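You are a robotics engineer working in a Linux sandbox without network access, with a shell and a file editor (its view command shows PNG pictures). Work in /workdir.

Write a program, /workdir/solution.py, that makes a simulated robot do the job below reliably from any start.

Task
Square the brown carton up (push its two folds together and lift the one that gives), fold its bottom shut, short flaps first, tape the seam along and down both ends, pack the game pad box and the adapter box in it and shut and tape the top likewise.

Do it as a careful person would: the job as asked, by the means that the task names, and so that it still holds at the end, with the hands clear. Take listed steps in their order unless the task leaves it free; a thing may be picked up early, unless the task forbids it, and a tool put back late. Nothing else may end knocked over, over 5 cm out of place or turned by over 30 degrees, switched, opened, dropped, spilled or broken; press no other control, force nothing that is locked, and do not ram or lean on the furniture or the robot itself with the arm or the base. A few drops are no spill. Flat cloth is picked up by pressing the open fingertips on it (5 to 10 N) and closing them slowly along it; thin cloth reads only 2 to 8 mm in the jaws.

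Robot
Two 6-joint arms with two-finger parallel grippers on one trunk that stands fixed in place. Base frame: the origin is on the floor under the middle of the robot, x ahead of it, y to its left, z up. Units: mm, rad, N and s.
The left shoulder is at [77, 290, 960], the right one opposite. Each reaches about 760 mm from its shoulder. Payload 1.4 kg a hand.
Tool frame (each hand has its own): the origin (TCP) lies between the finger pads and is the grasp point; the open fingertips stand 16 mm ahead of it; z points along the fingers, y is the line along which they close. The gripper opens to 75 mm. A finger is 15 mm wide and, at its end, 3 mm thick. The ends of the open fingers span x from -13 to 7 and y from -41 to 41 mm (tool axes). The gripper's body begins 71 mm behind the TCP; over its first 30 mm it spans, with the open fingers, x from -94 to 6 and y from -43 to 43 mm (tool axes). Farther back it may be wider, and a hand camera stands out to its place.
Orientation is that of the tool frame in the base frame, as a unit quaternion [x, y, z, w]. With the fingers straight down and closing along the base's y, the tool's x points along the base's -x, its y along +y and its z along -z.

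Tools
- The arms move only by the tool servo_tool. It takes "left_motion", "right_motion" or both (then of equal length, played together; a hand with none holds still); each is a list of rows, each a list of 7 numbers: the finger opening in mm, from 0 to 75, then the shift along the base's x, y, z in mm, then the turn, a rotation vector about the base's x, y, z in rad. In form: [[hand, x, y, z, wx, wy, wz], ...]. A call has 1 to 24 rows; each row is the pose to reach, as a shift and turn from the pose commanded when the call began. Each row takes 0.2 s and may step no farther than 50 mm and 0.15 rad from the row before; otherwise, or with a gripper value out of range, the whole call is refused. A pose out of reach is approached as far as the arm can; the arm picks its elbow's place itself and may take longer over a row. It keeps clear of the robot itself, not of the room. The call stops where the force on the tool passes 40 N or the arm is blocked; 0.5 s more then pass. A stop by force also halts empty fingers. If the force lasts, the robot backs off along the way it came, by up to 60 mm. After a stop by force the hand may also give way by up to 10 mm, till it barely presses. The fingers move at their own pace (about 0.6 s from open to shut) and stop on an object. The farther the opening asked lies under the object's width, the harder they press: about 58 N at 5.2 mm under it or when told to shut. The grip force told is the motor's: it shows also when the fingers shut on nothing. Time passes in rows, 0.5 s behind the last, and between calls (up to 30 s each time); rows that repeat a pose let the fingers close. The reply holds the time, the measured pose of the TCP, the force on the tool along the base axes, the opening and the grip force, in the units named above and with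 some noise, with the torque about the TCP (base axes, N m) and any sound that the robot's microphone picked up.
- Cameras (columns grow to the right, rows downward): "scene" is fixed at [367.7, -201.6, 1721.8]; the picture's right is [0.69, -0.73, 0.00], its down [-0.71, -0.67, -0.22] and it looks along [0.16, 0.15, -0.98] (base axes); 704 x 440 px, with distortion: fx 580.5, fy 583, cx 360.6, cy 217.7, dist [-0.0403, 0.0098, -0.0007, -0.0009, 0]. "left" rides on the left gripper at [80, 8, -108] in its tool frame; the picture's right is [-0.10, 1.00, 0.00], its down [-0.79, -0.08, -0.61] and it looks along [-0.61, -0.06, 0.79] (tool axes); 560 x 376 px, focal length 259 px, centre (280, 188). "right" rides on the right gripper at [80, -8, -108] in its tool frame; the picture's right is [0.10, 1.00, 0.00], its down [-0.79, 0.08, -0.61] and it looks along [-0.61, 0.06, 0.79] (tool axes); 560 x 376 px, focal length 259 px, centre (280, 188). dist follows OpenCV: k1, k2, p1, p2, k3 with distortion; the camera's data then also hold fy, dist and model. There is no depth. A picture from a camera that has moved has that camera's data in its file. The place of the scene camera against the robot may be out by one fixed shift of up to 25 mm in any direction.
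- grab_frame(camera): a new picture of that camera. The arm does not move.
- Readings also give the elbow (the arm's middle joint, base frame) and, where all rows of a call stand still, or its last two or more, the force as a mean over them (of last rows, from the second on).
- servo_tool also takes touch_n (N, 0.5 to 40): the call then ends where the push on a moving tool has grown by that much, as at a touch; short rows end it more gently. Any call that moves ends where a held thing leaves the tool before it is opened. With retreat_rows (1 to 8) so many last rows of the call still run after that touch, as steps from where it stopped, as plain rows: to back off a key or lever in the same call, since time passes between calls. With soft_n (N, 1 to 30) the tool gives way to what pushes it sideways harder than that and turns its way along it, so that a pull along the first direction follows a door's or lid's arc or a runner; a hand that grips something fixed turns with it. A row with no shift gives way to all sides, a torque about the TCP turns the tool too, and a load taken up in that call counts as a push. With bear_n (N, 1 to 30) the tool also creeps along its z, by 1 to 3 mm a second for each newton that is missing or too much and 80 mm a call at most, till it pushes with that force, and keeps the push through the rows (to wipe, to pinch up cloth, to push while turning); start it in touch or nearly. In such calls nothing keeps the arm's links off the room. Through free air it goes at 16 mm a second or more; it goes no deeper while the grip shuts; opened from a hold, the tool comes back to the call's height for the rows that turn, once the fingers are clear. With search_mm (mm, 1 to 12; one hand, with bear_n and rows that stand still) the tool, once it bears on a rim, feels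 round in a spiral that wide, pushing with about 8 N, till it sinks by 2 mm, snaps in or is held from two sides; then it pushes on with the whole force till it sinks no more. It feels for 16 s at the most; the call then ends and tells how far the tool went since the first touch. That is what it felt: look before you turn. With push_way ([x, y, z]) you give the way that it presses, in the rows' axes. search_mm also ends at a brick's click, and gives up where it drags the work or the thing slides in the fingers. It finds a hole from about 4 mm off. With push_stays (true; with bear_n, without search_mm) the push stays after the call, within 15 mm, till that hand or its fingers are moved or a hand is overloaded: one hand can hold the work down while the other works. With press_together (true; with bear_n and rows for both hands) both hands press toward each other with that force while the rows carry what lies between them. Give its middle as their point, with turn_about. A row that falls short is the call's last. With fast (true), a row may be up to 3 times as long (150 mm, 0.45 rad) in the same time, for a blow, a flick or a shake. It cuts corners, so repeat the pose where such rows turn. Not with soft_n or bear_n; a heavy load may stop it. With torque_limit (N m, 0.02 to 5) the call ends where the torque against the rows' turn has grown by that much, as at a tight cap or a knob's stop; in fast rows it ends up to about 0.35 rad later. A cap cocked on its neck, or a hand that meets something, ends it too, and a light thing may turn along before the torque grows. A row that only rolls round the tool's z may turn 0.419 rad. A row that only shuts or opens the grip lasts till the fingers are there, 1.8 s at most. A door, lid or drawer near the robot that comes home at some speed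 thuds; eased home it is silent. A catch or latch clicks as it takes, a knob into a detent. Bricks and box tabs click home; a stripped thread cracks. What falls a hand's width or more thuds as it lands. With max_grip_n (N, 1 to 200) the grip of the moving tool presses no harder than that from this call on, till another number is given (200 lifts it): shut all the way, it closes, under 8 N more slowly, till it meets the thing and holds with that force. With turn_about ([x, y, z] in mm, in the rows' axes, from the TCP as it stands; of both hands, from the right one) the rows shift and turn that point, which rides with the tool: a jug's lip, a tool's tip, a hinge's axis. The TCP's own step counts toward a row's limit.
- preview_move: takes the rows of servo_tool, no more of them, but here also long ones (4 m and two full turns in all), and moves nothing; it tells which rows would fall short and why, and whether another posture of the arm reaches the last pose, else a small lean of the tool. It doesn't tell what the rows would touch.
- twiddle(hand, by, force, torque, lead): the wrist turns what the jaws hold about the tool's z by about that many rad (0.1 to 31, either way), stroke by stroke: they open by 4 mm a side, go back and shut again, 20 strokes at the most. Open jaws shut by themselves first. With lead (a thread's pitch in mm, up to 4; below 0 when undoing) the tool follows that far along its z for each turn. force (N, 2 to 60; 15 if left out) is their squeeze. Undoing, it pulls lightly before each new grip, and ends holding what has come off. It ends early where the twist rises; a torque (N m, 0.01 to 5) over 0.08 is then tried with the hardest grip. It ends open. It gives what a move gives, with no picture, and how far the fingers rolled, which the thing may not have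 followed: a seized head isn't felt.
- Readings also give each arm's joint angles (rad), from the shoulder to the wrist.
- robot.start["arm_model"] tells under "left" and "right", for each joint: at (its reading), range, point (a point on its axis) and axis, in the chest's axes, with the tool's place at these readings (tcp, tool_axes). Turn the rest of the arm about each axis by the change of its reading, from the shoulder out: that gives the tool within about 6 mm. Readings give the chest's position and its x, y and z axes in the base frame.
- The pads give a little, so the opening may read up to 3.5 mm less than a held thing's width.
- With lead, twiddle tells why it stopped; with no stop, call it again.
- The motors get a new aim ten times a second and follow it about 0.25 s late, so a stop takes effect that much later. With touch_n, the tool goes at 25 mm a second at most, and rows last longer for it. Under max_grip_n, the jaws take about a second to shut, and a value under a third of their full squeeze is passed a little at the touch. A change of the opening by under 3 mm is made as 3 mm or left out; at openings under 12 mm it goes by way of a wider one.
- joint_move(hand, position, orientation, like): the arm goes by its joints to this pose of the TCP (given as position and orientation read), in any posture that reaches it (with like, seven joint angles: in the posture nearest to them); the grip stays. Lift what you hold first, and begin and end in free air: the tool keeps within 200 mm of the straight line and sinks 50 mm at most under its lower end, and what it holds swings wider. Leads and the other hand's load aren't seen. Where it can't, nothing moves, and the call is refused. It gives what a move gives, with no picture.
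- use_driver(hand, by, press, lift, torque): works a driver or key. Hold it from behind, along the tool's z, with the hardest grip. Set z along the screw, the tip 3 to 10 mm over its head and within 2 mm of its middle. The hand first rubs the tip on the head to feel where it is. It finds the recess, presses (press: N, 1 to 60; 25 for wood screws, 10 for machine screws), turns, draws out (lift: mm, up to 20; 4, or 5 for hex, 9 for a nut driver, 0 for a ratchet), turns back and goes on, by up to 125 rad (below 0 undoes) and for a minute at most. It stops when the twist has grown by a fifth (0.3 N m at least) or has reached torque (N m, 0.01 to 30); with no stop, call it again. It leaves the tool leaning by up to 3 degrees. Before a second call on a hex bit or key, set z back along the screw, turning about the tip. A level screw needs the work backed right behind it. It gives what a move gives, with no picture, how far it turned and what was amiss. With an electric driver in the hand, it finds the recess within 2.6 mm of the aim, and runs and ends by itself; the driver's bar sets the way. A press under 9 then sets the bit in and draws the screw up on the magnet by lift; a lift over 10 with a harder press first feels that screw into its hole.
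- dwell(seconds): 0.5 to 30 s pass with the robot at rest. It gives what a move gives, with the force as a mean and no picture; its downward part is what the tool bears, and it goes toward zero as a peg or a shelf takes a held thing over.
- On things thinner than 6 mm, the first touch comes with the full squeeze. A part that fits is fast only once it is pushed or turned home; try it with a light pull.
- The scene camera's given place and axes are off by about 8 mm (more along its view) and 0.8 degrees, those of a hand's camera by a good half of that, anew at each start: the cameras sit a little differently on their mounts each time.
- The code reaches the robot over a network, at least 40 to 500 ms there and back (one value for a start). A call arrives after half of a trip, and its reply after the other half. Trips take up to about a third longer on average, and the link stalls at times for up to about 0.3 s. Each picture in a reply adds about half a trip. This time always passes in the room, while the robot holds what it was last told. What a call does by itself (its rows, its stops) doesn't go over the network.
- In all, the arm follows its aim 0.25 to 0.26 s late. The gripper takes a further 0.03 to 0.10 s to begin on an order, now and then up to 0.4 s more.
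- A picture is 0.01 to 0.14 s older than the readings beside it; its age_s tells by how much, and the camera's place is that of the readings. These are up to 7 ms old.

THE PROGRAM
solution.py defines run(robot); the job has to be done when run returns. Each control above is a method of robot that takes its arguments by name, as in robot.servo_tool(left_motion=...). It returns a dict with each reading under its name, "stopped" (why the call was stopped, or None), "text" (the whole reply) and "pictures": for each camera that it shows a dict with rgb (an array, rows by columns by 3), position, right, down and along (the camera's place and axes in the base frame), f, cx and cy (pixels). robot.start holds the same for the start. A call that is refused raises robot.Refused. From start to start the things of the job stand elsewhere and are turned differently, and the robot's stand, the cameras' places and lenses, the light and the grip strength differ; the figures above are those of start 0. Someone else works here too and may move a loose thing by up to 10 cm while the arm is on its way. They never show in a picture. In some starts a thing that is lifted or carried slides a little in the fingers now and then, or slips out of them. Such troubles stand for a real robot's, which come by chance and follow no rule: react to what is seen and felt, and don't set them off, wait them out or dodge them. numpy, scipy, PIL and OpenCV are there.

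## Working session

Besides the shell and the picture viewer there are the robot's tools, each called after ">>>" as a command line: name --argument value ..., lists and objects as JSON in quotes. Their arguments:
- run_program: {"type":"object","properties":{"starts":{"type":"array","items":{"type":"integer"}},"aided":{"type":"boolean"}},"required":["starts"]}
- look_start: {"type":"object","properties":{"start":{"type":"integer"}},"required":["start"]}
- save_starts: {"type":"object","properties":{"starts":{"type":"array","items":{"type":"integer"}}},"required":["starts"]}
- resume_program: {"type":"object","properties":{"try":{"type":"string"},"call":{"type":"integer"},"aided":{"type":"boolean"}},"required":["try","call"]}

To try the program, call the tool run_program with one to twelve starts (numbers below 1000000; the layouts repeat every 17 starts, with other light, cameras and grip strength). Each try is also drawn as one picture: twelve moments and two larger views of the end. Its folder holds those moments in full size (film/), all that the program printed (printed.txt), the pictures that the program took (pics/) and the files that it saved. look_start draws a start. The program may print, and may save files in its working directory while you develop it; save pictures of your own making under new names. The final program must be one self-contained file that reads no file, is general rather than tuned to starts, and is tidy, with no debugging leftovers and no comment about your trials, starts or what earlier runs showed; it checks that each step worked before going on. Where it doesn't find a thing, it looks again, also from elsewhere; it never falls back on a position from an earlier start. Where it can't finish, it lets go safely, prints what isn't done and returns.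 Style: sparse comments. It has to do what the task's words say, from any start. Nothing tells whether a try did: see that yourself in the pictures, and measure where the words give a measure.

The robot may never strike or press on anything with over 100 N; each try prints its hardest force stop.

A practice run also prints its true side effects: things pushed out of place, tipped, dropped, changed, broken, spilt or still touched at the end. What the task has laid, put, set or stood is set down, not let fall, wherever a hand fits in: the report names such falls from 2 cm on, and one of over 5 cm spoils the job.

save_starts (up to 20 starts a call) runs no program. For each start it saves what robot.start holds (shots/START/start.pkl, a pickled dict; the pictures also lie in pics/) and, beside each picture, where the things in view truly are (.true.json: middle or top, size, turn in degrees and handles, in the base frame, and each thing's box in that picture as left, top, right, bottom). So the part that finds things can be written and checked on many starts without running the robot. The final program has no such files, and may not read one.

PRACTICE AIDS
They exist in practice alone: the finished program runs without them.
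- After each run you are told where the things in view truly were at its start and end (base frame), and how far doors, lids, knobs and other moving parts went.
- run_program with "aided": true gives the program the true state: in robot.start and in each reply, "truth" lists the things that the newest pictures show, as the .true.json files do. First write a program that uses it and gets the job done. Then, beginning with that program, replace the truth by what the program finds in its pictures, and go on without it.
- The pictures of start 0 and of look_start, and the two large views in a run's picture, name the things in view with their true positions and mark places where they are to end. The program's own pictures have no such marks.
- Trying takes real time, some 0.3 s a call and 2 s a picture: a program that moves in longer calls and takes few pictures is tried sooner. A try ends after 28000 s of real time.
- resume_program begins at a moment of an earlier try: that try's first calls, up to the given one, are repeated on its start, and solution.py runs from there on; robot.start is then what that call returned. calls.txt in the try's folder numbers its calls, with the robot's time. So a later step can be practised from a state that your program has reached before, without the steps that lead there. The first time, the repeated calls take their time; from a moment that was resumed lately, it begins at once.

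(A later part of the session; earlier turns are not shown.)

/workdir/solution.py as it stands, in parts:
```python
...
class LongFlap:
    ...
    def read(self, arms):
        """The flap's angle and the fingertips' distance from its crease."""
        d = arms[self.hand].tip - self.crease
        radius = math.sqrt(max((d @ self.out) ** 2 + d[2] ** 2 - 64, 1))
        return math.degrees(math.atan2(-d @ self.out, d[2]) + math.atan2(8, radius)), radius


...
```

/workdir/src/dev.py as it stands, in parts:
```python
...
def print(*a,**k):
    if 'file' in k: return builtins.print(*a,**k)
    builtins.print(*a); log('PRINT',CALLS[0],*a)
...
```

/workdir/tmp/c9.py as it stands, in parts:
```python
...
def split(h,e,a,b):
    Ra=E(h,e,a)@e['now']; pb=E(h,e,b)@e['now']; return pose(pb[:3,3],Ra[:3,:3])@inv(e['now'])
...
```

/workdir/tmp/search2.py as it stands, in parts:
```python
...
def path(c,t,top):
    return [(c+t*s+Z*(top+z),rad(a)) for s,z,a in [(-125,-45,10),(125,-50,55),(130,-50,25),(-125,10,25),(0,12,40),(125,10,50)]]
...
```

>>> run_program --starts '[346,347,348,349,350,351,352,353,354,355,356,357]' --aided false

```text
start 346: the program ran to its end; ended at 995 s after 509 calls; force stops 0; side effects: none; picture: runs/074_start346/film.png
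truly, at the start (base frame, mm): brown carton middle [477.0, -83.0, 742.0], turned -102.0 degrees; game pad box middle [450.0, 125.0, 760.0], turned -90.0 degrees; brown carton inside top [433.0, -74.0, 823.0], turned -102.0 degrees; adapter box middle [450.0, 220.0, 765.0], turned -90.0 degrees; brown carton front bottom flap middle [388.0, -64.0, 742.0], turned to 0.0 degrees (shut 90.0, open 0.0); brown carton left bottom flap middle [397.0, -36.0, 748.0], turned to 0.0 degrees (shut 90.0, open 0.0); brown carton back bottom flap middle [355.0, -221.0, 751.0], turned to 0.0 degrees (shut 90.0, open 0.0); brown carton left wall middle [483.0, -53.0, 748.0], turned to 2.0 degrees (shut 90.0, open 0.0); brown carton back wall middle [445.0, -239.0, 751.0], turned to 178.0 degrees (shut 90.0, open 0.0); brown carton left top flap middle [569.0, -71.0, 748.0], turned to 0.0 degrees (shut 90.0, open 0.0); brown carton front top flap middle [566.0, -101.0, 742.0], turned to 0.0 degrees (shut 90.0, open 0.0); brown carton back top flap middle [534.0, -258.0, 751.0], turned to 0.0 degrees (shut 90.0, open 0.0)
truly, at the end (base frame, mm): brown carton middle [470.0, -7.0, 792.0], turned -27.0 degrees; red tape gun middle [455.0, -494.0, 769.0], turned 0.0 degrees; brown carton back wall middle [401.0, -155.0, 792.0], turned to 92.4 degrees (shut 90.0, open 0.0); brown carton back top flap middle [420.0, -119.0, 843.0], turned to 90.3 degrees (shut 90.0, open 0.0); brown carton left wall middle [336.0, -30.0, 792.0], turned to 87.6 degrees (shut 90.0, open 0.0); brown carton left top flap middle [373.0, -47.0, 839.0], turned to 90.0 degrees (shut 90.0, open 0.0); brown carton front top flap middle [452.0, -43.0, 843.0], turned to 90.3 degrees (shut 90.0, open 0.0);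 brown carton right top flap middle [498.0, -115.0, 838.0], turned to 91.4 degrees (shut 90.0, open 0.0)
truly, parts that move: brown carton front bottom flap turns from 90 (shut) to 0 (open) degrees: 0 at the start, -2.5 to 90.3 on the way, 90 at the end; brown carton left bottom flap turns from 90 (shut) to 0 (open) degrees: 0 at the start, -0.1 to 152 on the way, 89.7 at the end; brown carton back bottom flap turns from 90 (shut) to 0 (open) degrees: 0 at the start, -6 to 90.4 on the way, 90 at the end; brown carton left wall turns from 90 (shut) to 0 (open) degrees: 2 at the start, 2 to 135 on the way, 87.6 at the end; brown carton back wall turns from 90 (shut) to 0 (open) degrees: 178 at the start, 45 to 178 on the way, 92.4 at the end; brown carton left top flap turns from 90 (shut) to 0 (open) degrees: 0 at the start, 0 to 109.8 on the way, 90 at the end; brown carton front top flap turns from 90 (shut) to 0 (open) degrees: 0 at the start, 0 to 90.3 on the way, 90.3 at the end; brown carton back top flap turns from 90 (shut) to 0 (open) degrees: 0 at the start, -4.9 to 90.3 on the way, 90.3 at the end
Trying to pack the game pad box: the game pad box has been moved.
The carton is packed and taped.

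start 347: the program ran to its end; ended at 996 s after 478 calls; force stops 0; side effects: none; picture: runs/074_start347/film.png
truly, at the start (base frame, mm): brown carton middle [472.0, -162.0, 742.0], turned -74.0 degrees; game pad box middle [472.0, 99.0, 760.0], turned -86.0 degrees; brown carton inside top [429.0, -174.0, 823.0], turned -74.0 degrees; adapter box middle [536.0, 241.0, 765.0], turned -113.0 degrees; brown carton left bottom flap middle [380.0, -157.0, 748.0], turned to 0.0 degrees (shut 90.0, open 0.0); brown carton front bottom flap middle [384.0, -187.0, 742.0], turned to 0.0 degrees (shut 90.0, open 0.0); brown carton left wall middle [464.0, -133.0, 748.0], turned to 2.0 degrees (shut 90.0, open 0.0); brown carton back bottom flap middle [427.0, -341.0, 751.0], turned to 0.0 degrees (shut 90.0, open 0.0); brown carton left top flap middle [548.0, -110.0, 748.0], turned to 0.0 degrees (shut 90.0, open 0.0); brown carton back wall middle [515.0, -316.0, 751.0], turned to 178.0 degrees (shut 90.0, open 0.0); brown carton front top flap middle [560.0, -138.0, 742.0], turned to 0.0 degrees (shut 90.0, open 0.0); brown carton back top flap middle [603.0, -292.0, 751.0], turned to 0.0 degrees (shut 90.0, open 0.0)
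truly, at the end (base frame, mm): brown carton middle [484.0, -9.0, 792.0], turned -27.0 degrees; brown carton back wall middle [415.0, -157.0, 792.0], turned to 92.4 degrees (shut 90.0, open 0.0); red tape gun middle [475.0, -519.0, 769.0], turned 10.0 degrees; brown carton left wall middle [350.0, -31.0, 792.0], turned to 87.6 degrees (shut 90.0, open 0.0); brown carton left top flap middle [387.0, -49.0, 839.0], turned to 90.0 degrees (shut 90.0, open 0.0); brown carton back top flap middle [433.0, -121.0, 843.0], turned to 90.2 degrees (shut 90.0, open 0.0); brown carton front top flap middle [466.0, -45.0, 843.0], turned to 90.3 degrees (shut 90.0, open 0.0)
truly, parts that move: brown carton left bottom flap turns from 90 (shut) to 0 (open) degrees: 0 at the start, -0.1 to 152 on the way, 89.7 at the end; brown carton front bottom flap turns from 90 (shut) to 0 (open) degrees: 0 at the start, -2.8 to 90.3 on the way, 90 at the end; brown carton left wall turns from 90 (shut) to 0 (open) degrees: 2 at the start, 2 to 135 on the way, 87.6 at the end; brown carton back bottom flap turns from 90 (shut) to 0 (open) degrees: 0 at the start, -6 to 90.4 on the way, 90 at the end; brown carton left top flap turns from 90 (shut) to 0 (open) degrees: 0 at the start, 0 to 106.5 on the way, 90 at the end; brown carton back wall turns from 90 (shut) to 0 (open) degrees: 178 at the start, 45 to 178 on the way, 92.4 at the end; brown carton front top flap turns from 90 (shut) to 0 (open) degrees: 0 at the start, -0.2 to 90.3 on the way, 90.3 at the end; brown carton back top flap turns from 90 (shut) to 0 (open) degrees: 0 at the start, -4.2 to 90.3 on the way, 90.2 at the end
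The carton is packed and taped.

start 348: the program ran to its end; ended at 979 s after 495 calls; force stops 0; side effects: none; picture: runs/074_start348/film.png
truly, at the start (base frame, mm): brown carton middle [405.0, -14.0, 742.0], turned -104.0 degrees; game pad box middle [450.0, 175.0, 760.0], turned -90.0 degrees; brown carton inside top [362.0, -3.0, 823.0], turned -104.0 degrees; adapter box middle [449.0, 257.0, 765.0], turned -82.0 degrees; brown carton back bottom flap middle [278.0, -147.0, 751.0], turned to 0.0 degrees (shut 90.0, open 0.0); brown carton front bottom flap middle [317.0, 8.0, 742.0], turned to 0.0 degrees (shut 90.0, open 0.0); brown carton left bottom flap middle [328.0, 37.0, 748.0], turned to 0.0 degrees (shut 90.0, open 0.0); brown carton back wall middle [367.0, -169.0, 751.0], turned to 178.0 degrees (shut 90.0, open 0.0); brown carton left wall middle [413.0, 15.0, 748.0], turned to 2.0 degrees (shut 90.0, open 0.0); brown carton back top flap middle [455.0, -191.0, 751.0], turned to 0.0 degrees (shut 90.0, open 0.0); brown carton front top flap middle [494.0, -36.0, 742.0], turned to 0.0 degrees (shut 90.0, open 0.0); brown carton left top flap middle [497.0, -6.0, 748.0], turned to 0.0 degrees (shut 90.0, open 0.0)
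truly, at the end (base frame, mm): brown carton middle [468.0, -8.0, 792.0], turned -28.0 degrees; red tape gun middle [439.0, -449.0, 769.0], turned 6.0 degrees; brown carton back wall middle [397.0, -156.0, 792.0], turned to 92.4 degrees (shut 90.0, open 0.0); brown carton back top flap middle [416.0, -120.0, 843.0], turned to 90.2 degrees (shut 90.0, open 0.0); brown carton left wall middle [334.0, -29.0, 792.0], turned to 87.6 degrees (shut 90.0, open 0.0); brown carton left top flap middle [370.0, -47.0, 839.0], turned to 90.0 degrees (shut 90.0, open 0.0); brown carton front top flap middle [449.0, -44.0, 843.0], turned to 90.3 degrees (shut 90.0, open 0.0); brown carton right top flap middle [495.0, -117.0, 838.0], turned to 91.5 degrees (shut 90.0, open 0.0); brown carton back bottom flap middle [416.0, -120.0, 742.0], turned to 90.0 degrees (shut 90.0, open 0.0)
truly, parts that move: brown carton back bottom flap turns from 90 (shut) to 0 (open) degrees: 0 at the start, -5.6 to 90.3 on the way, 90 at the end; brown carton front bottom flap turns from 90 (shut) to 0 (open) degrees: 0 at the start, -2.7 to 90.3 on the way, 90 at the end; brown carton left bottom flap turns from 90 (shut) to 0 (open) degrees: 0 at the start, -0.1 to 151.9 on the way, 89.7 at the end; brown carton back wall turns from 90 (shut) to 0 (open) degrees: 178 at the start, 45 to 178 on the way, 92.4 at the end; brown carton left wall turns from 90 (shut) to 0 (open) degrees: 2 at the start, 2 to 135 on the way, 87.6 at the end; brown carton back top flap turns from 90 (shut) to 0 (open) degrees: 0 at the start, -3.9 to 90.3 on the way, 90.2 at the end; brown carton front top flap turns from 90 (shut) to 0 (open) degrees: 0 at the start, 0 to 90.3 on the way, 90.3 at the end; brown carton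 left top flap turns from 90 (shut) to 0 (open) degrees: 0 at the start, 0 to 106.1 on the way, 90 at the end
The carton is packed and taped.

start 349: the program ran to its end; ended at 992 s after 469 calls; force stops 0; side effects: none; picture: runs/074_start349/film.png
truly, at the start (base frame, mm): brown carton middle [410.0, -25.0, 742.0], turned -99.0 degrees; game pad box middle [435.0, 152.0, 760.0], turned -93.0 degrees; brown carton inside top [366.0, -18.0, 823.0], turned -99.0 degrees; adapter box middle [466.0, 243.0, 765.0], turned -80.0 degrees; brown carton left bottom flap middle [329.0, 19.0, 748.0], turned to 0.0 degrees (shut 90.0, open 0.0); red tape gun middle [453.0, -519.0, 769.0], turned 8.0 degrees; brown carton left wall middle [415.0, 5.0, 748.0], turned to 2.0 degrees (shut 90.0, open 0.0); brown carton front bottom flap middle [320.0, -10.0, 742.0], turned to 0.0 degrees (shut 90.0, open 0.0); brown carton right bottom flap middle [293.0, -198.0, 745.0], turned to -0.0 degrees (shut 90.0, open 0.0); brown carton left top flap middle [501.0, -9.0, 748.0], turned to 0.0 degrees (shut 90.0, open 0.0); brown carton right wall middle [379.0, -213.0, 745.0], turned to 2.0 degrees (shut 90.0, open 0.0); brown carton back bottom flap middle [294.0, -168.0, 751.0], turned to 0.0 degrees (shut 90.0, open 0.0); brown carton front top flap middle [500.0, -40.0, 742.0], turned to 0.0 degrees (shut 90.0, open 0.0); brown carton back wall middle [384.0, -183.0, 751.0], turned to 178.0 degrees (shut 90.0, open 0.0); brown carton back top flap middle [474.0, -198.0, 751.0], turned to 0.0 degrees (shut 90.0, open 0.0)
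truly, at the end (base frame, mm): brown carton middle [472.0, -4.0, 792.0], turned -28.0 degrees; red tape gun middle [453.0, -521.0, 769.0], turned 9.0 degrees; brown carton back wall middle [401.0, -152.0, 792.0], turned to 92.4 degrees (shut 90.0, open 0.0); brown carton left wall middle [338.0, -26.0, 792.0], turned to 87.6 degrees (shut 90.0, open 0.0); brown carton left top flap middle [374.0, -43.0, 839.0], turned to 90.0 degrees (shut 90.0, open 0.0); brown carton back top flap middle [420.0, -116.0, 843.0], turned to 90.2 degrees (shut 90.0, open 0.0); brown carton front top flap middle [453.0, -40.0, 843.0], turned to 90.3 degrees (shut 90.0, open 0.0); brown carton left bottom flap middle [374.0, -43.0, 745.0], turned to 89.7 degrees (shut 90.0, open 0.0)
truly, parts that move: brown carton left bottom flap turns from 90 (shut) to 0 (open) degrees: 0 at the start, -0.1 to 152.4 on the way, 89.7 at the end; brown carton left wall turns from 90 (shut) to 0 (open) degrees: 2 at the start, 2 to 135 on the way, 87.6 at the end; brown carton front bottom flap turns from 90 (shut) to 0 (open) degrees: 0 at the start, -2.6 to 90.4 on the way, 90 at the end; brown carton right bottom flap turns from 90 (shut) to 0 (open) degrees: -0 at the start, -0 to 152.1 on the way, 89.7 at the end; brown carton left top flap turns from 90 (shut) to 0 (open) degrees: 0 at the start, 0 to 110.2 on the way, 90 at the end; brown carton right wall turns from 90 (shut) to 0 (open) degrees: 2 at the start, 2 to 92.6 on the way, 87.6 at the end; brown carton back bottom flap turns from 90 (shut) to 0 (open) degrees: 0 at the start, -6.2 to 90.4 on the way, 90 at the end; brown carton front top flap turns from 90 (shut) to 0 (open) degrees: 0 at the start, -0.1 to 90.3 on the way, 90.3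 at the end
The carton is packed and taped.

start 350: the program ran to its end; ended at 912 s after 466 calls; force stops 0; side effects: none; picture: runs/074_start350/film.png
truly, at the start (base frame, mm): brown carton middle [428.0, -19.0, 742.0], turned -100.0 degrees; game pad box middle [473.0, 204.0, 760.0], turned -89.0 degrees; brown carton inside top [384.0, -12.0, 823.0], turned -100.0 degrees; adapter box middle [413.0, 302.0, 765.0], turned -92.0 degrees; brown carton back bottom flap middle [311.0, -162.0, 751.0], turned to 0.0 degrees (shut 90.0, open 0.0); brown carton front bottom flap middle [338.0, -4.0, 742.0], turned to 0.0 degrees (shut 90.0, open 0.0); brown carton back wall middle [401.0, -177.0, 751.0], turned to 178.0 degrees (shut 90.0, open 0.0); brown carton left bottom flap middle [347.0, 25.0, 748.0], turned to 0.0 degrees (shut 90.0, open 0.0); brown carton left wall middle [433.0, 10.0, 748.0], turned to 2.0 degrees (shut 90.0, open 0.0); brown carton back top flap middle [492.0, -192.0, 751.0], turned to 0.0 degrees (shut 90.0, open 0.0); brown carton front top flap middle [518.0, -34.0, 742.0], turned to 0.0 degrees (shut 90.0, open 0.0); brown carton left top flap middle [519.0, -4.0, 748.0], turned to 0.0 degrees (shut 90.0, open 0.0); red tape gun middle [421.0, -470.0, 769.0], turned 0.0 degrees
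truly, at the end (base frame, mm): brown carton middle [473.0, -5.0, 792.0], turned -28.0 degrees; red tape gun middle [418.0, -471.0, 769.0], turned 0.0 degrees; brown carton back wall middle [402.0, -153.0, 792.0], turned to 92.4 degrees (shut 90.0, open 0.0); brown carton left wall middle [339.0, -26.0, 792.0], turned to 87.6 degrees (shut 90.0, open 0.0); brown carton back top flap middle [421.0, -117.0, 843.0], turned to 90.2 degrees (shut 90.0, open 0.0); brown carton left top flap middle [375.0, -44.0, 839.0], turned to 90.0 degrees (shut 90.0, open 0.0); brown carton front top flap middle [454.0, -41.0, 843.0], turned to 90.3 degrees (shut 90.0, open 0.0)
truly, parts that move: brown carton back bottom flap turns from 90 (shut) to 0 (open) degrees: 0 at the start, -6 to 90.4 on the way, 90 at the end; brown carton front bottom flap turns from 90 (shut) to 0 (open) degrees: 0 at the start, -2.7 to 90.4 on the way, 90 at the end; brown carton back wall turns from 90 (shut) to 0 (open) degrees: 178 at the start, 45 to 178 on the way, 92.4 at the end; brown carton left bottom flap turns from 90 (shut) to 0 (open) degrees: 0 at the start, -0.1 to 152.1 on the way, 89.7 at the end; brown carton left wall turns from 90 (shut) to 0 (open) degrees: 2 at the start, 2 to 135 on the way, 87.6 at the end; brown carton back top flap turns from 90 (shut) to 0 (open) degrees: 0 at the start, -4.3 to 90.3 on the way, 90.2 at the end; brown carton front top flap turns from 90 (shut) to 0 (open) degrees: 0 at the start, 0 to 90.3 on the way, 90.3 at the end; brown carton left top flap turns from 90 (shut) to 0 (open) degrees: 0 at the start, 0 to 110 on the way, 90 at the end
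The carton is packed and taped.

start 351: the program ran to its end; ended at 1030 s after 498 calls; force stops 0; side effects: none; picture: runs/074_start351/film.png
truly, at the start (base frame, mm): brown carton middle [440.0, -67.0, 742.0], turned -92.0 degrees; game pad box middle [469.0, 110.0, 760.0], turned -77.0 degrees; brown carton inside top [396.0, -66.0, 823.0], turned -92.0 degrees; adapter box middle [440.0, 219.0, 765.0], turned -79.0 degrees; brown carton left bottom flap middle [354.0, -34.0, 748.0], turned to 0.0 degrees (shut 90.0, open 0.0); red tape gun middle [436.0, -518.0, 769.0], turned -21.0 degrees; brown carton left wall middle [441.0, -37.0, 748.0], turned to 2.0 degrees (shut 90.0, open 0.0); brown carton front bottom flap middle [349.0, -64.0, 742.0], turned to 0.0 degrees (shut 90.0, open 0.0); brown carton right bottom flap middle [347.0, -254.0, 745.0], turned to -0.0 degrees (shut 90.0, open 0.0); brown carton back bottom flap middle [344.0, -224.0, 751.0], turned to 0.0 degrees (shut 90.0, open 0.0); brown carton left top flap middle [528.0, -40.0, 748.0], turned to 0.0 degrees (shut 90.0, open 0.0); brown carton right wall middle [434.0, -257.0, 745.0], turned to 2.0 degrees (shut 90.0, open 0.0); brown carton front top flap middle [531.0, -70.0, 742.0], turned to 0.0 degrees (shut 90.0, open 0.0); brown carton back wall middle [435.0, -227.0, 751.0], turned to 178.0 degrees (shut 90.0, open 0.0); brown carton back top flap middle [527.0, -230.0, 751.0], turned to 0.0 degrees (shut 90.0, open 0.0)
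truly, at the end (base frame, mm): brown carton middle [485.0, -7.0, 792.0], turned -28.0 degrees; red tape gun middle [434.0, -516.0, 769.0], turned -20.0 degrees; brown carton back wall middle [415.0, -155.0, 792.0], turned to 92.4 degrees (shut 90.0, open 0.0); brown carton left wall middle [351.0, -30.0, 792.0], turned to 87.6 degrees (shut 90.0, open 0.0); brown carton back top flap middle [434.0, -119.0, 843.0], turned to 90.2 degrees (shut 90.0, open 0.0); brown carton left top flap middle [388.0, -47.0, 839.0], turned to 90.0 degrees (shut 90.0, open 0.0); brown carton front top flap middle [466.0, -43.0, 843.0], turned to 90.3 degrees (shut 90.0, open 0.0)
truly, parts that move: brown carton left bottom flap turns from 90 (shut) to 0 (open) degrees: 0 at the start, -0.1 to 152.4 on the way, 89.7 at the end; brown carton left wall turns from 90 (shut) to 0 (open) degrees: 2 at the start, 2 to 135 on the way, 87.6 at the end; brown carton front bottom flap turns from 90 (shut) to 0 (open) degrees: 0 at the start, -2.7 to 90.4 on the way, 90 at the end; brown carton right bottom flap turns from 90 (shut) to 0 (open) degrees: -0 at the start, -0 to 152 on the way, 89.7 at the end; brown carton back bottom flap turns from 90 (shut) to 0 (open) degrees: 0 at the start, -5.9 to 90.4 on the way, 90 at the end; brown carton left top flap turns from 90 (shut) to 0 (open) degrees: 0 at the start, 0 to 108.7 on the way, 90 at the end; brown carton right wall turns from 90 (shut) to 0 (open) degrees: 2 at the start, 2 to 135 on the way, 87.6 at the end; brown carton front top flap turns from 90 (shut) to 0 (open) degrees: 0 at the start, -0.1 to 90.3 on the way, 90.3 at the end
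The carton is packed and taped.

start 352: the program ran to its end; ended at 1067 s after 496 calls; force stops 0; side effects: none; picture: runs/074_start352/film.png
truly, at the start (base frame, mm): game pad box middle [417.0, 156.0, 760.0], turned -94.0 degrees; brown carton inside top [366.0, -5.0, 823.0], turned -101.0 degrees; adapter box middle [393.0, 307.0, 765.0], turned -97.0 degrees; brown carton front bottom flap middle [320.0, 4.0, 742.0], turned to 0.0 degrees (shut 90.0, open 0.0); brown carton left bottom flap middle [329.0, 33.0, 748.0], turned to 0.0 degrees (shut 90.0, open 0.0); brown carton back bottom flap middle [290.0, -153.0, 751.0], turned to 0.0 degrees (shut 90.0, open 0.0); brown carton right bottom flap middle [288.0, -184.0, 745.0], turned to -0.0 degrees (shut 90.0, open 0.0); brown carton left wall middle [415.0, 16.0, 748.0], turned to 2.0 degrees (shut 90.0, open 0.0); brown carton back wall middle [380.0, -170.0, 751.0], turned to 178.0 degrees (shut 90.0, open 0.0); brown carton right wall middle [374.0, -200.0, 745.0], turned to 2.0 degrees (shut 90.0, open 0.0); brown carton left top flap middle [501.0, 0.0, 748.0], turned to 0.0 degrees (shut 90.0, open 0.0); brown carton front top flap middle [500.0, -30.0, 742.0], turned to 0.0 degrees (shut 90.0, open 0.0); brown carton back top flap middle [470.0, -187.0, 751.0], turned to 0.0 degrees (shut 90.0, open 0.0); brown carton right top flap middle [460.0, -216.0, 745.0], turned to -0.0 degrees (shut 90.0, open 0.0)
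truly, at the end (base frame, mm): brown carton middle [456.0, -10.0, 792.0], turned -28.0 degrees; red tape gun middle [381.0, -458.0, 769.0], turned 14.0 degrees; brown carton back wall middle [384.0, -157.0, 792.0], turned to 92.4 degrees (shut 90.0, open 0.0); brown carton back top flap middle [404.0, -121.0, 843.0], turned to 90.2 degrees (shut 90.0, open 0.0); brown carton left wall middle [322.0, -30.0, 792.0], turned to 87.6 degrees (shut 90.0, open 0.0); brown carton left top flap middle [358.0, -48.0, 839.0], turned to 90.0 degrees (shut 90.0, open 0.0); brown carton front top flap middle [437.0, -46.0, 843.0], turned to 90.3 degrees (shut 90.0, open 0.0); brown carton right top flap middle [482.0, -119.0, 838.0], turned to 92.0 degrees (shut 90.0, open 0.0)
truly, parts that move: brown carton front bottom flap turns from 90 (shut) to 0 (open) degrees: 0 at the start, -2.4 to 90.3 on the way, 90 at the end; brown carton left bottom flap turns from 90 (shut) to 0 (open) degrees: 0 at the start, -0.1 to 151.9 on the way, 89.7 at the end; brown carton back bottom flap turns from 90 (shut) to 0 (open) degrees: 0 at the start, -5.8 to 90.4 on the way, 90 at the end; brown carton right bottom flap turns from 90 (shut) to 0 (open) degrees: -0 at the start, -0 to 152 on the way, 89.7 at the end; brown carton left wall turns from 90 (shut) to 0 (open) degrees: 2 at the start, 2 to 135 on the way, 87.6 at the end; brown carton back wall turns from 90 (shut) to 0 (open) degrees: 178 at the start, 45 to 178 on the way, 92.4 at the end; brown carton right wall turns from 90 (shut) to 0 (open) degrees: 2 at the start, 2 to 135 on the way, 87.6 at the end; brown carton left top flap turns from 90 (shut) to 0 (open) degrees: 0 at the start, 0 to 108.7 on the way, 90 at the end
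The carton is packed and taped.

start 353: the program ran to its end; ended at 942 s after 479 calls; force stops 0; side effects: none; picture: runs/074_start353/film.png
truly, at the start (base frame, mm): brown carton middle [447.0, -14.0, 742.0], turned -74.0 degrees; game pad box middle [410.0, 184.0, 760.0], turned -103.0 degrees; brown carton inside top [404.0, -27.0, 823.0], turned -74.0 degrees; adapter box middle [472.0, 278.0, 765.0], turned -94.0 degrees; brown carton front bottom flap middle [359.0, -40.0, 742.0], turned to 0.0 degrees (shut 90.0, open 0.0); brown carton left bottom flap middle [355.0, -10.0, 748.0], turned to 0.0 degrees (shut 90.0, open 0.0); brown carton back bottom flap middle [404.0, -193.0, 751.0], turned to 0.0 degrees (shut 90.0, open 0.0); brown carton left wall middle [439.0, 15.0, 748.0], turned to 2.0 degrees (shut 90.0, open 0.0); brown carton back wall middle [492.0, -168.0, 751.0], turned to 178.0 degrees (shut 90.0, open 0.0); brown carton left top flap middle [523.0, 39.0, 748.0], turned to 0.0 degrees (shut 90.0, open 0.0); brown carton front top flap middle [535.0, 11.0, 742.0], turned to 0.0 degrees (shut 90.0, open 0.0); brown carton back top flap middle [579.0, -142.0, 751.0], turned to 0.0 degrees (shut 90.0, open 0.0); red tape gun middle [443.0, -430.0, 769.0], turned -7.0 degrees
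truly, at the end (base frame, mm): brown carton middle [493.0, -5.0, 792.0], turned -27.0 degrees; red tape gun middle [443.0, -430.0, 769.0], turned -7.0 degrees; brown carton back wall middle [424.0, -153.0, 792.0], turned to 92.3 degrees (shut 90.0, open 0.0); brown carton left wall middle [359.0, -28.0, 792.0], turned to 87.7 degrees (shut 90.0, open 0.0); brown carton back top flap middle [442.0, -117.0, 843.0], turned to 90.2 degrees (shut 90.0, open 0.0); brown carton left top flap middle [396.0, -45.0, 839.0], turned to 90.0 degrees (shut 90.0, open 0.0); brown carton front top flap middle [475.0, -41.0, 843.0], turned to 90.3 degrees (shut 90.0, open 0.0)
truly, parts that move: brown carton front bottom flap turns from 90 (shut) to 0 (open) degrees: 0 at the start, -2.7 to 90.4 on the way, 90 at the end; brown carton left bottom flap turns from 90 (shut) to 0 (open) degrees: 0 at the start, -0.1 to 152.6 on the way, 89.7 at the end; brown carton back bottom flap turns from 90 (shut) to 0 (open) degrees: 0 at the start, -5.7 to 90.4 on the way, 90 at the end; brown carton left wall turns from 90 (shut) to 0 (open) degrees: 2 at the start, 2 to 135 on the way, 87.7 at the end; brown carton back wall turns from 90 (shut) to 0 (open) degrees: 178 at the start, 45 to 178 on the way, 92.3 at the end; brown carton left top flap turns from 90 (shut) to 0 (open) degrees: 0 at the start, 0 to 107.3 on the way, 90 at the end; brown carton front top flap turns from 90 (shut) to 0 (open) degrees: 0 at the start, 0 to 90.3 on the way, 90.3 at the end; brown carton back top flap turns from 90 (shut) to 0 (open) degrees: 0 at the start, -3.7 to 90.3 on the way, 90.2 at the end
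The carton is packed and taped.

start 354: the program ran to its end; ended at 987 s after 451 calls; force stops 0; side effects: none; picture: runs/074_start354/film.png
truly, at the start (base frame, mm): brown carton middle [440.0, -85.0, 742.0], turned -90.0 degrees; game pad box middle [450.0, 125.0, 760.0], turned -90.0 degrees; brown carton inside top [395.0, -85.0, 823.0], turned -90.0 degrees; adapter box middle [450.0, 220.0, 765.0], turned -90.0 degrees; brown carton front bottom flap middle [349.0, -85.0, 742.0], turned to 0.0 degrees (shut 90.0, open 0.0); brown carton left bottom flap middle [353.0, -55.0, 748.0], turned to 0.0 degrees (shut 90.0, open 0.0); brown carton back bottom flap middle [349.0, -245.0, 751.0], turned to 0.0 degrees (shut 90.0, open 0.0); brown carton left wall middle [440.0, -55.0, 748.0], turned to 2.0 degrees (shut 90.0, open 0.0); brown carton back wall middle [440.0, -245.0, 751.0], turned to 178.0 degrees (shut 90.0, open 0.0); brown carton left top flap middle [527.0, -55.0, 748.0], turned to 0.0 degrees (shut 90.0, open 0.0); brown carton front top flap middle [531.0, -85.0, 742.0], turned to 0.0 degrees (shut 90.0, open 0.0); brown carton back top flap middle [531.0, -245.0, 751.0], turned to 0.0 degrees (shut 90.0, open 0.0)
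truly, at the end (base frame, mm): brown carton middle [492.0, -6.0, 792.0], turned -28.0 degrees; red tape gun middle [455.0, -494.0, 769.0], turned 0.0 degrees; brown carton back wall middle [420.0, -153.0, 792.0], turned to 92.4 degrees (shut 90.0, open 0.0); brown carton left wall middle [358.0, -27.0, 792.0], turned to 87.6 degrees (shut 90.0, open 0.0); brown carton back top flap middle [440.0, -117.0, 843.0], turned to 90.2 degrees (shut 90.0, open 0.0); brown carton left top flap middle [394.0, -45.0, 839.0], turned to 90.0 degrees (shut 90.0, open 0.0); brown carton front top flap middle [473.0, -42.0, 843.0], turned to 90.3 degrees (shut 90.0, open 0.0)
truly, parts that move: brown carton front bottom flap turns from 90 (shut) to 0 (open) degrees: 0 at the start, -2.8 to 90.4 on the way, 90 at the end; brown carton left bottom flap turns from 90 (shut) to 0 (open) degrees: 0 at the start, -0.1 to 152 on the way, 89.7 at the end; brown carton back bottom flap turns from 90 (shut) to 0 (open) degrees: 0 at the start, -5.8 to 90.4 on the way, 90 at the end; brown carton left wall turns from 90 (shut) to 0 (open) degrees: 2 at the start, 2 to 135 on the way, 87.6 at the end; brown carton back wall turns from 90 (shut) to 0 (open) degrees: 178 at the start, 45 to 178 on the way, 92.4 at the end; brown carton left top flap turns from 90 (shut) to 0 (open) degrees: 0 at the start, 0 to 108.6 on the way, 90 at the end; brown carton front top flap turns from 90 (shut) to 0 (open) degrees: 0 at the start, 0 to 90.3 on the way, 90.3 at the end; brown carton back top flap turns from 90 (shut) to 0 (open) degrees: 0 at the start, -4.8 to 90.3 on the way, 90.2 at the end
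The carton is packed and taped.

start 355: the program ran to its end; ended at 977 s after 466 calls; force stops 0; side effects: none; picture: runs/074_start355/film.png
truly, at the start (base frame, mm): brown carton middle [440.0, -85.0, 742.0], turned -90.0 degrees; game pad box middle [450.0, 125.0, 760.0], turned -90.0 degrees; brown carton inside top [395.0, -85.0, 823.0], turned -90.0 degrees; adapter box middle [450.0, 220.0, 765.0], turned -90.0 degrees; brown carton left bottom flap middle [353.0, -55.0, 748.0], turned to 0.0 degrees (shut 90.0, open 0.0); brown carton front bottom flap middle [349.0, -85.0, 742.0], turned to 0.0 degrees (shut 90.0, open 0.0); brown carton back bottom flap middle [349.0, -245.0, 751.0], turned to 0.0 degrees (shut 90.0, open 0.0); brown carton left wall middle [440.0, -55.0, 748.0], turned to 2.0 degrees (shut 90.0, open 0.0); brown carton back wall middle [440.0, -245.0, 751.0], turned to 178.0 degrees (shut 90.0, open 0.0); brown carton left top flap middle [527.0, -55.0, 748.0], turned to 0.0 degrees (shut 90.0, open 0.0); brown carton front top flap middle [531.0, -85.0, 742.0], turned to 0.0 degrees (shut 90.0, open 0.0); brown carton back top flap middle [531.0, -245.0, 751.0], turned to 0.0 degrees (shut 90.0, open 0.0)
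truly, at the end (base frame, mm): brown carton middle [484.0, 0.0, 792.0], turned -28.0 degrees; red tape gun middle [456.0, -498.0, 769.0], turned 0.0 degrees; brown carton back wall middle [412.0, -147.0, 792.0], turned to 92.4 degrees (shut 90.0, open 0.0); brown carton left wall middle [349.0, -21.0, 792.0], turned to 87.6 degrees (shut 90.0, open 0.0); brown carton back top flap middle [431.0, -111.0, 843.0], turned to 90.3 degrees (shut 90.0, open 0.0); brown carton left top flap middle [386.0, -39.0, 839.0], turned to 90.0 degrees (shut 90.0, open 0.0); brown carton front top flap middle [464.0, -36.0, 843.0], turned to 90.3 degrees (shut 90.0, open 0.0)
truly, parts that move: brown carton left bottom flap turns from 90 (shut) to 0 (open) degrees: 0 at the start, -0.1 to 152.4 on the way, 89.7 at the end; brown carton front bottom flap turns from 90 (shut) to 0 (open) degrees: 0 at the start, -2.9 to 90.4 on the way, 90 at the end; brown carton back bottom flap turns from 90 (shut) to 0 (open) degrees: 0 at the start, -6.3 to 90.4 on the way, 90 at the end; brown carton left wall turns from 90 (shut) to 0 (open) degrees: 2 at the start, 2 to 135 on the way, 87.6 at the end; brown carton back wall turns from 90 (shut) to 0 (open) degrees: 178 at the start, 45 to 178 on the way, 92.4 at the end; brown carton left top flap turns from 90 (shut) to 0 (open) degrees: 0 at the start, 0 to 107.8 on the way, 90 at the end; brown carton front top flap turns from 90 (shut) to 0 (open) degrees: 0 at the start, 0 to 90.3 on the way, 90.3 at the end; brown carton back top flap turns from 90 (shut) to 0 (open) degrees: 0 at the start, -4 to 90.3 on the way, 90.3 at the end
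The carton is packed and taped.

start 356: the program ran to its end; ended at 979 s after 466 calls; force stops 0; side effects: none; picture: runs/074_start356/film.png
truly, at the start (base frame, mm): brown carton middle [440.0, -85.0, 742.0], turned -90.0 degrees; game pad box middle [450.0, 125.0, 760.0], turned -90.0 degrees; brown carton inside top [395.0, -85.0, 823.0], turned -90.0 degrees; adapter box middle [450.0, 220.0, 765.0], turned -90.0 degrees; brown carton front bottom flap middle [349.0, -85.0, 742.0], turned to 0.0 degrees (shut 90.0, open 0.0); brown carton left bottom flap middle [353.0, -55.0, 748.0], turned to 0.0 degrees (shut 90.0, open 0.0); brown carton back bottom flap middle [349.0, -245.0, 751.0], turned to 0.0 degrees (shut 90.0, open 0.0); brown carton left wall middle [440.0, -55.0, 748.0], turned to 2.0 degrees (shut 90.0, open 0.0); brown carton back wall middle [440.0, -245.0, 751.0], turned to 178.0 degrees (shut 90.0, open 0.0); brown carton left top flap middle [527.0, -55.0, 748.0], turned to 0.0 degrees (shut 90.0, open 0.0); brown carton front top flap middle [531.0, -85.0, 742.0], turned to 0.0 degrees (shut 90.0, open 0.0); brown carton back top flap middle [531.0, -245.0, 751.0], turned to 0.0 degrees (shut 90.0, open 0.0); red tape gun middle [460.0, -495.0, 769.0], turned 0.0 degrees
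truly, at the end (base frame, mm): brown carton middle [492.0, -9.0, 792.0], turned -27.0 degrees; red tape gun middle [460.0, -496.0, 769.0], turned 0.0 degrees; brown carton back wall middle [422.0, -157.0, 792.0], turned to 92.4 degrees (shut 90.0, open 0.0); brown carton left wall middle [358.0, -32.0, 792.0], turned to 87.6 degrees (shut 90.0, open 0.0); brown carton back top flap middle [441.0, -121.0, 843.0], turned to 90.3 degrees (shut 90.0, open 0.0); brown carton left top flap middle [395.0, -49.0, 839.0], turned to 90.0 degrees (shut 90.0, open 0.0); brown carton front top flap middle [473.0, -45.0, 843.0], turned to 90.3 degrees (shut 90.0, open 0.0)
truly, parts that move: brown carton front bottom flap turns from 90 (shut) to 0 (open) degrees: 0 at the start, -2.7 to 90.3 on the way, 90 at the end; brown carton left bottom flap turns from 90 (shut) to 0 (open) degrees: 0 at the start, -0.1 to 152.2 on the way, 89.7 at the end; brown carton back bottom flap turns from 90 (shut) to 0 (open) degrees: 0 at the start, -6 to 90.3 on the way, 90 at the end; brown carton left wall turns from 90 (shut) to 0 (open) degrees: 2 at the start, 2 to 135 on the way, 87.6 at the end; brown carton back wall turns from 90 (shut) to 0 (open) degrees: 178 at the start, 45 to 178 on the way, 92.4 at the end; brown carton left top flap turns from 90 (shut) to 0 (open) degrees: 0 at the start, 0 to 108.4 on the way, 90 at the end; brown carton front top flap turns from 90 (shut) to 0 (open) degrees: 0 at the start, 0 to 90.3 on the way, 90.3 at the end; brown carton back top flap turns from 90 (shut) to 0 (open) degrees: 0 at the start, -4.7 to 90.3 on the way, 90.3 at the end
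The carton is packed and taped.

start 357: the program ran to its end; ended at 1157 s after 489 calls; force stops 0; side effects: none; picture: runs/074_start357/film.png
truly, at the start (base frame, mm): brown carton middle [490.0, -85.0, 742.0], turned -90.0 degrees; game pad box middle [500.0, 125.0, 760.0], turned -90.0 degrees; brown carton inside top [445.0, -85.0, 823.0], turned -90.0 degrees; adapter box middle [500.0, 220.0, 765.0], turned -90.0 degrees; brown carton back bottom flap middle [399.0, -245.0, 751.0], turned to 0.0 degrees (shut 90.0, open 0.0); brown carton front bottom flap middle [399.0, -85.0, 742.0], turned to 0.0 degrees (shut 90.0, open 0.0); brown carton left bottom flap middle [403.0, -55.0, 748.0], turned to 0.0 degrees (shut 90.0, open 0.0); brown carton back wall middle [490.0, -245.0, 751.0], turned to 178.0 degrees (shut 90.0, open 0.0); brown carton left wall middle [490.0, -55.0, 748.0], turned to 2.0 degrees (shut 90.0, open 0.0); brown carton back top flap middle [581.0, -245.0, 751.0], turned to 0.0 degrees (shut 90.0, open 0.0); brown carton front top flap middle [581.0, -85.0, 742.0], turned to 0.0 degrees (shut 90.0, open 0.0); brown carton left top flap middle [577.0, -55.0, 748.0], turned to 0.0 degrees (shut 90.0, open 0.0); red tape gun middle [510.0, -495.0, 769.0], turned 0.0 degrees
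truly, at the end (base frame, mm): brown carton middle [467.0, -8.0, 792.0], turned -27.0 degrees; brown carton back wall middle [399.0, -157.0, 792.0], turned to 92.4 degrees (shut 90.0, open 0.0); brown carton left wall middle [333.0, -32.0, 792.0], turned to 87.6 degrees (shut 90.0, open 0.0); brown carton back top flap middle [417.0, -121.0, 843.0], turned to 90.3 degrees (shut 90.0, open 0.0); brown carton left top flap middle [370.0, -49.0, 839.0], turned to 90.0 degrees (shut 90.0, open 0.0); red tape gun middle [507.0, -495.0, 769.0], turned 0.0 degrees; brown carton front top flap middle [448.0, -44.0, 843.0], turned to 90.3 degrees (shut 90.0, open 0.0); brown carton left bottom flap middle [370.0, -49.0, 745.0], turned to 89.7 degrees (shut 90.0, open 0.0)
truly, parts that move: brown carton back bottom flap turns from 90 (shut) to 0 (open) degrees: 0 at the start, -6.1 to 90.4 on the way, 90 at the end; brown carton front bottom flap turns from 90 (shut) to 0 (open) degrees: 0 at the start, -2.8 to 90.4 on the way, 90 at the end; brown carton left bottom flap turns from 90 (shut) to 0 (open) degrees: 0 at the start, -0.7 to 152.6 on the way, 89.7 at the end; brown carton back wall turns from 90 (shut) to 0 (open) degrees: 178 at the start, 45 to 178 on the way, 92.4 at the end; brown carton left wall turns from 90 (shut) to 0 (open) degrees: 2 at the start, 2 to 135 on the way, 87.6 at the end; brown carton back top flap turns from 90 (shut) to 0 (open) degrees: 0 at the start, -4.1 to 90.3 on the way, 90.3 at the end; brown carton front top flap turns from 90 (shut) to 0 (open) degrees: 0 at the start, -0.1 to 90.3 on the way, 90.3 at the end; brown carton left top flap turns from 90 (shut) to 0 (open) degrees: 0 at the start, 0 to 108.6 on the way, 90 at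 the end
The carton is packed and taped.
```

```bash
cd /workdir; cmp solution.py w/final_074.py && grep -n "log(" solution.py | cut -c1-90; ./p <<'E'
import re
from PIL import Image
def tile(f,tag):
    im=np.array(Image.open(f).convert('RGB').resize((224,146),Image.LANCZOS)); cv2.putText(im,tag,(3,12),0,0.42,(255,255,0),1); return im
rows=[]
for s in range(346,358):
    d='runs/074_start%d'%s; fs=sorted(glob.glob(d+'/pics/*.png')); seq=''.join(os.path.basename(f).split('_')[1][0] for f in fs)
    ms=list(re.finditer(r'rrsl+(s(?:ls)*)(s)r*(l+)(r+)',seq))
    if len(ms)!=2: print(s,len(ms),seq); continue
    mid=seq[ms[0].end():ms[1].start()]; k=ms[0].end()+[m.start() for m in re.finditer('sll',mid)][-1]
    k=seq.index('l',k+3)
    row=[]
    for m,n in zip(ms,('bottom','top')):
        row+=[tile(fs[m.start(2)],'%d %s seam'%(s,n)),tile(fs[m.end(3)-1],'left end'),tile(fs[m.end(4)-1],'right end')]
        if n=='bottom': row.append(tile(fs[k],'inside'))
    rows.append(np.hstack(row))
Image.fromarray(np.vstack(rows[:6])).save('w/v1.png'); Image.fromarray(np.vstack(rows[6:])).save('w/v2.png'); print(len(rows))
E
```

```text
500:    logs = np.log(cv2.GaussianBlur(rgb.astype(np.float32), (0, 0), 0.7) + 4)
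585:    middle = np.log((colour[:, 14:14 + n] + colour[:, 3:3 + n]) / (light[:, 14:14 + n]
1894:    shine = np.maximum(excess(view.tint[..., 0] + np.log(view.light)), 0)
12
```

View /workdir/w/v1.png

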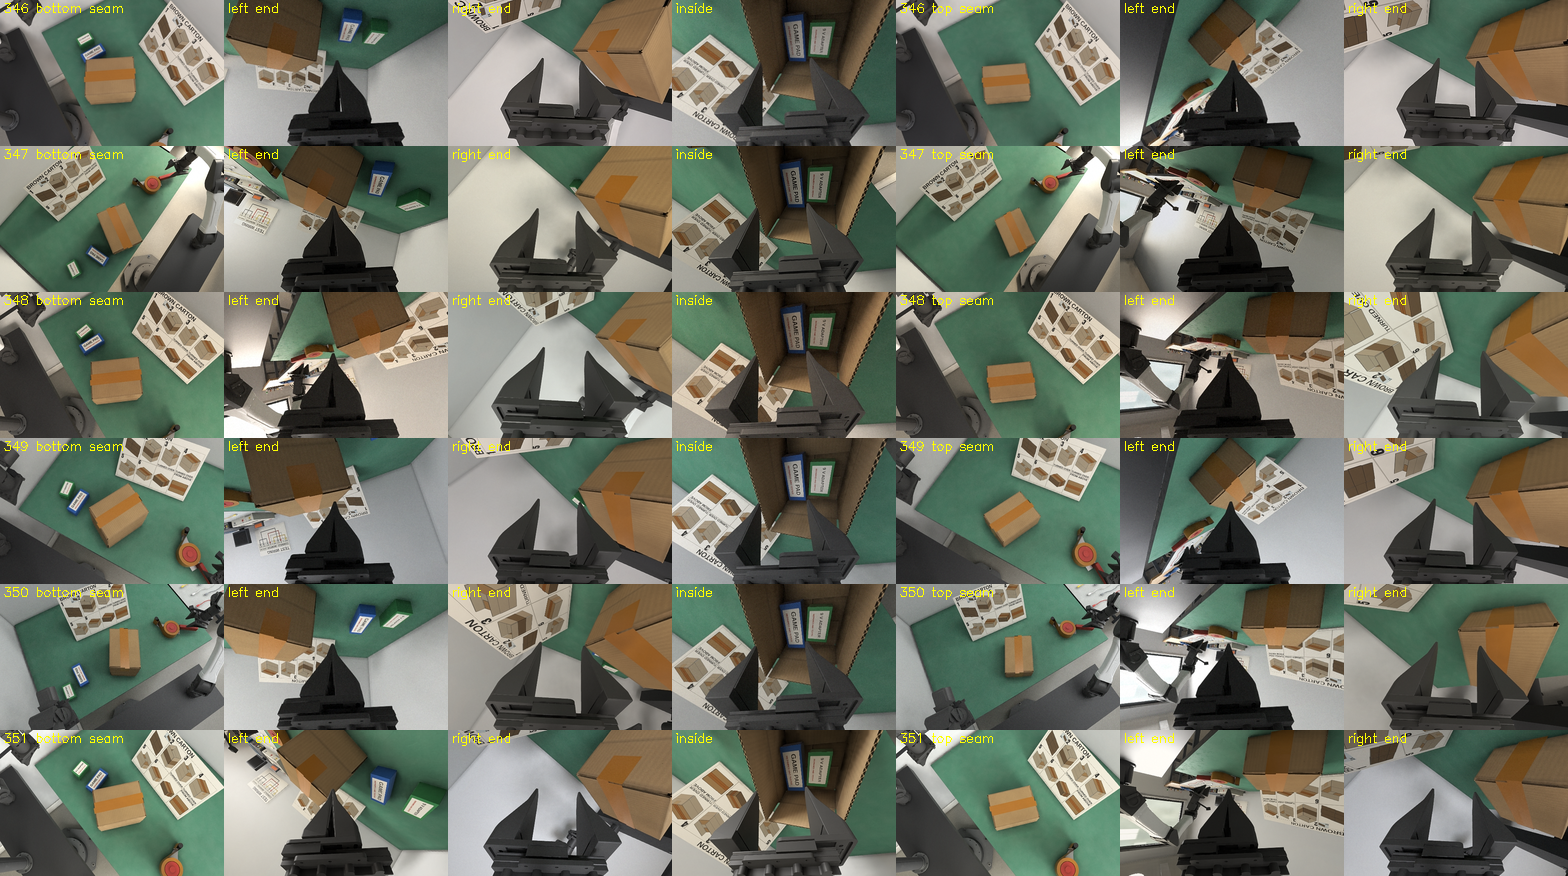

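View /workdir/w/v2.png

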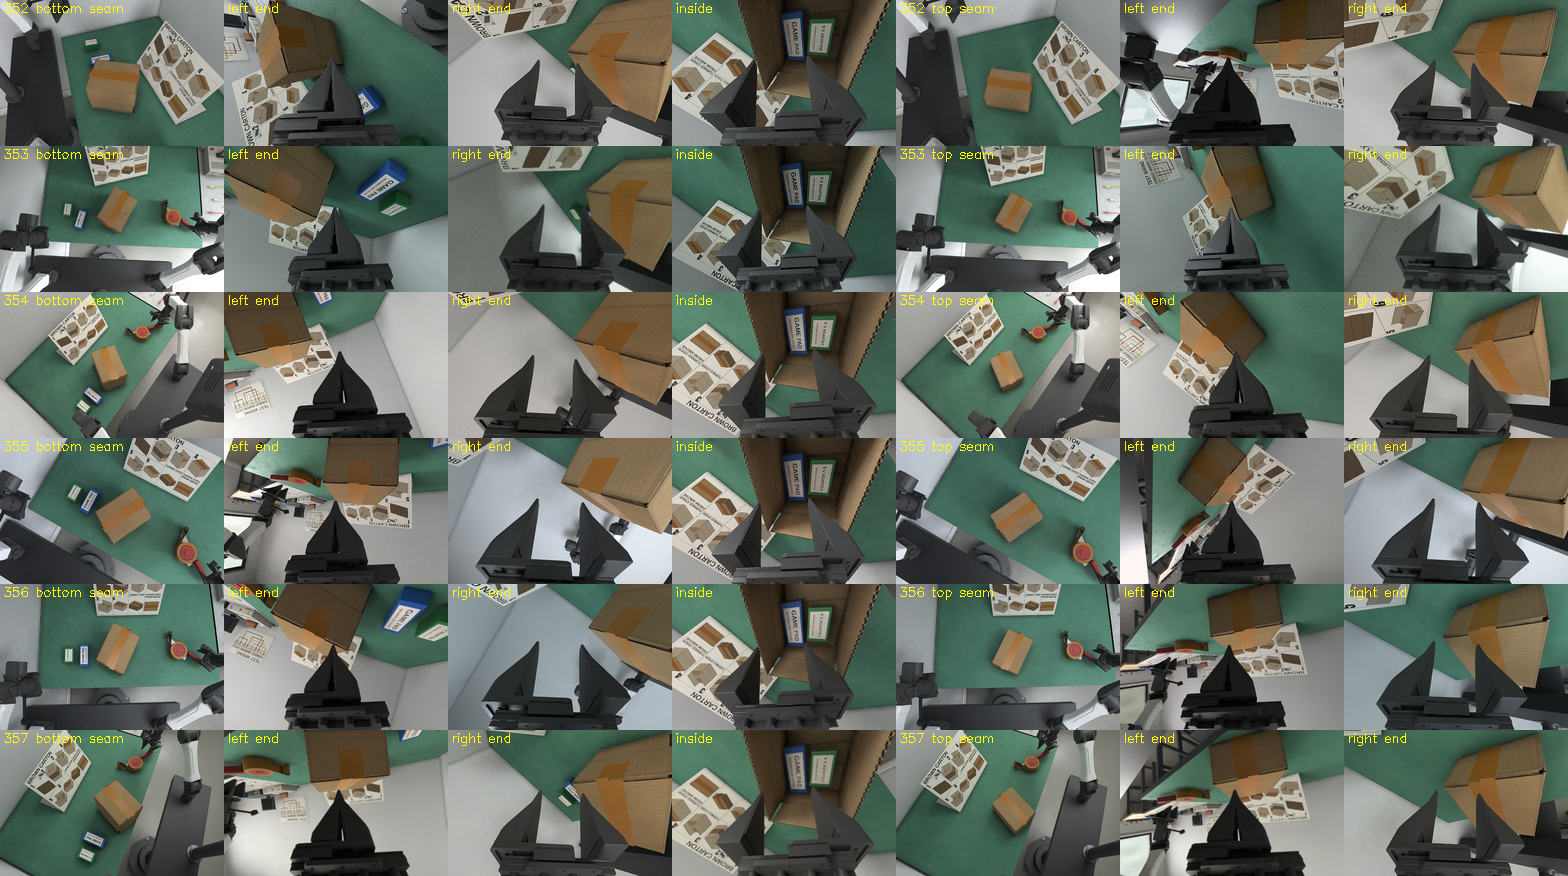

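```bash
cd /workdir && md5sum solution.py w/final_074.py && python3 -c "import ast;ast.parse(open('solution.py').read());print('parses')" && wc -l solution.py && grep -nE "open\(|pickle|truth|imwrite|\.save\(|np\.load" solution.py; grep -nE "^(import|from) " solution.py; grep -n "#" solution.py | head -60
```

```text
a5a38154705a2ddbe575ef4ad0384b86  solution.py
a5a38154705a2ddbe575ef4ad0384b86  w/final_074.py
parses
2172 solution.py
1288:def bend_open(job):
1353:        bend_open(job)
2:import math
3:import re
4:from contextlib import suppress
5:from copy import copy
6:from functools import cache
7:from itertools import product
9:import cv2
10:import numpy as np
11:from scipy.spatial.transform import Rotation
31:# ---------------------------------------------------------------- geometry
138:# ---------------------------------------------------------------- arm model
318:# ---------------------------------------------------------------- motion
491:# ---------------------------------------------------------------- pictures
658:# ---------------------------------------------------------------- things
935:# ---------------------------------------------------------------- the workplace
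1208:# ---------------------------------------------------------------- squaring up
1359:# ---------------------------------------------------------------- moving the carton by a flap
1474:# ---------------------------------------------------------------- folding the flaps
1649:# ---------------------------------------------------------------- taping
1961:# ---------------------------------------------------------------- turning over and packing
2101:# ---------------------------------------------------------------- the whole job
```

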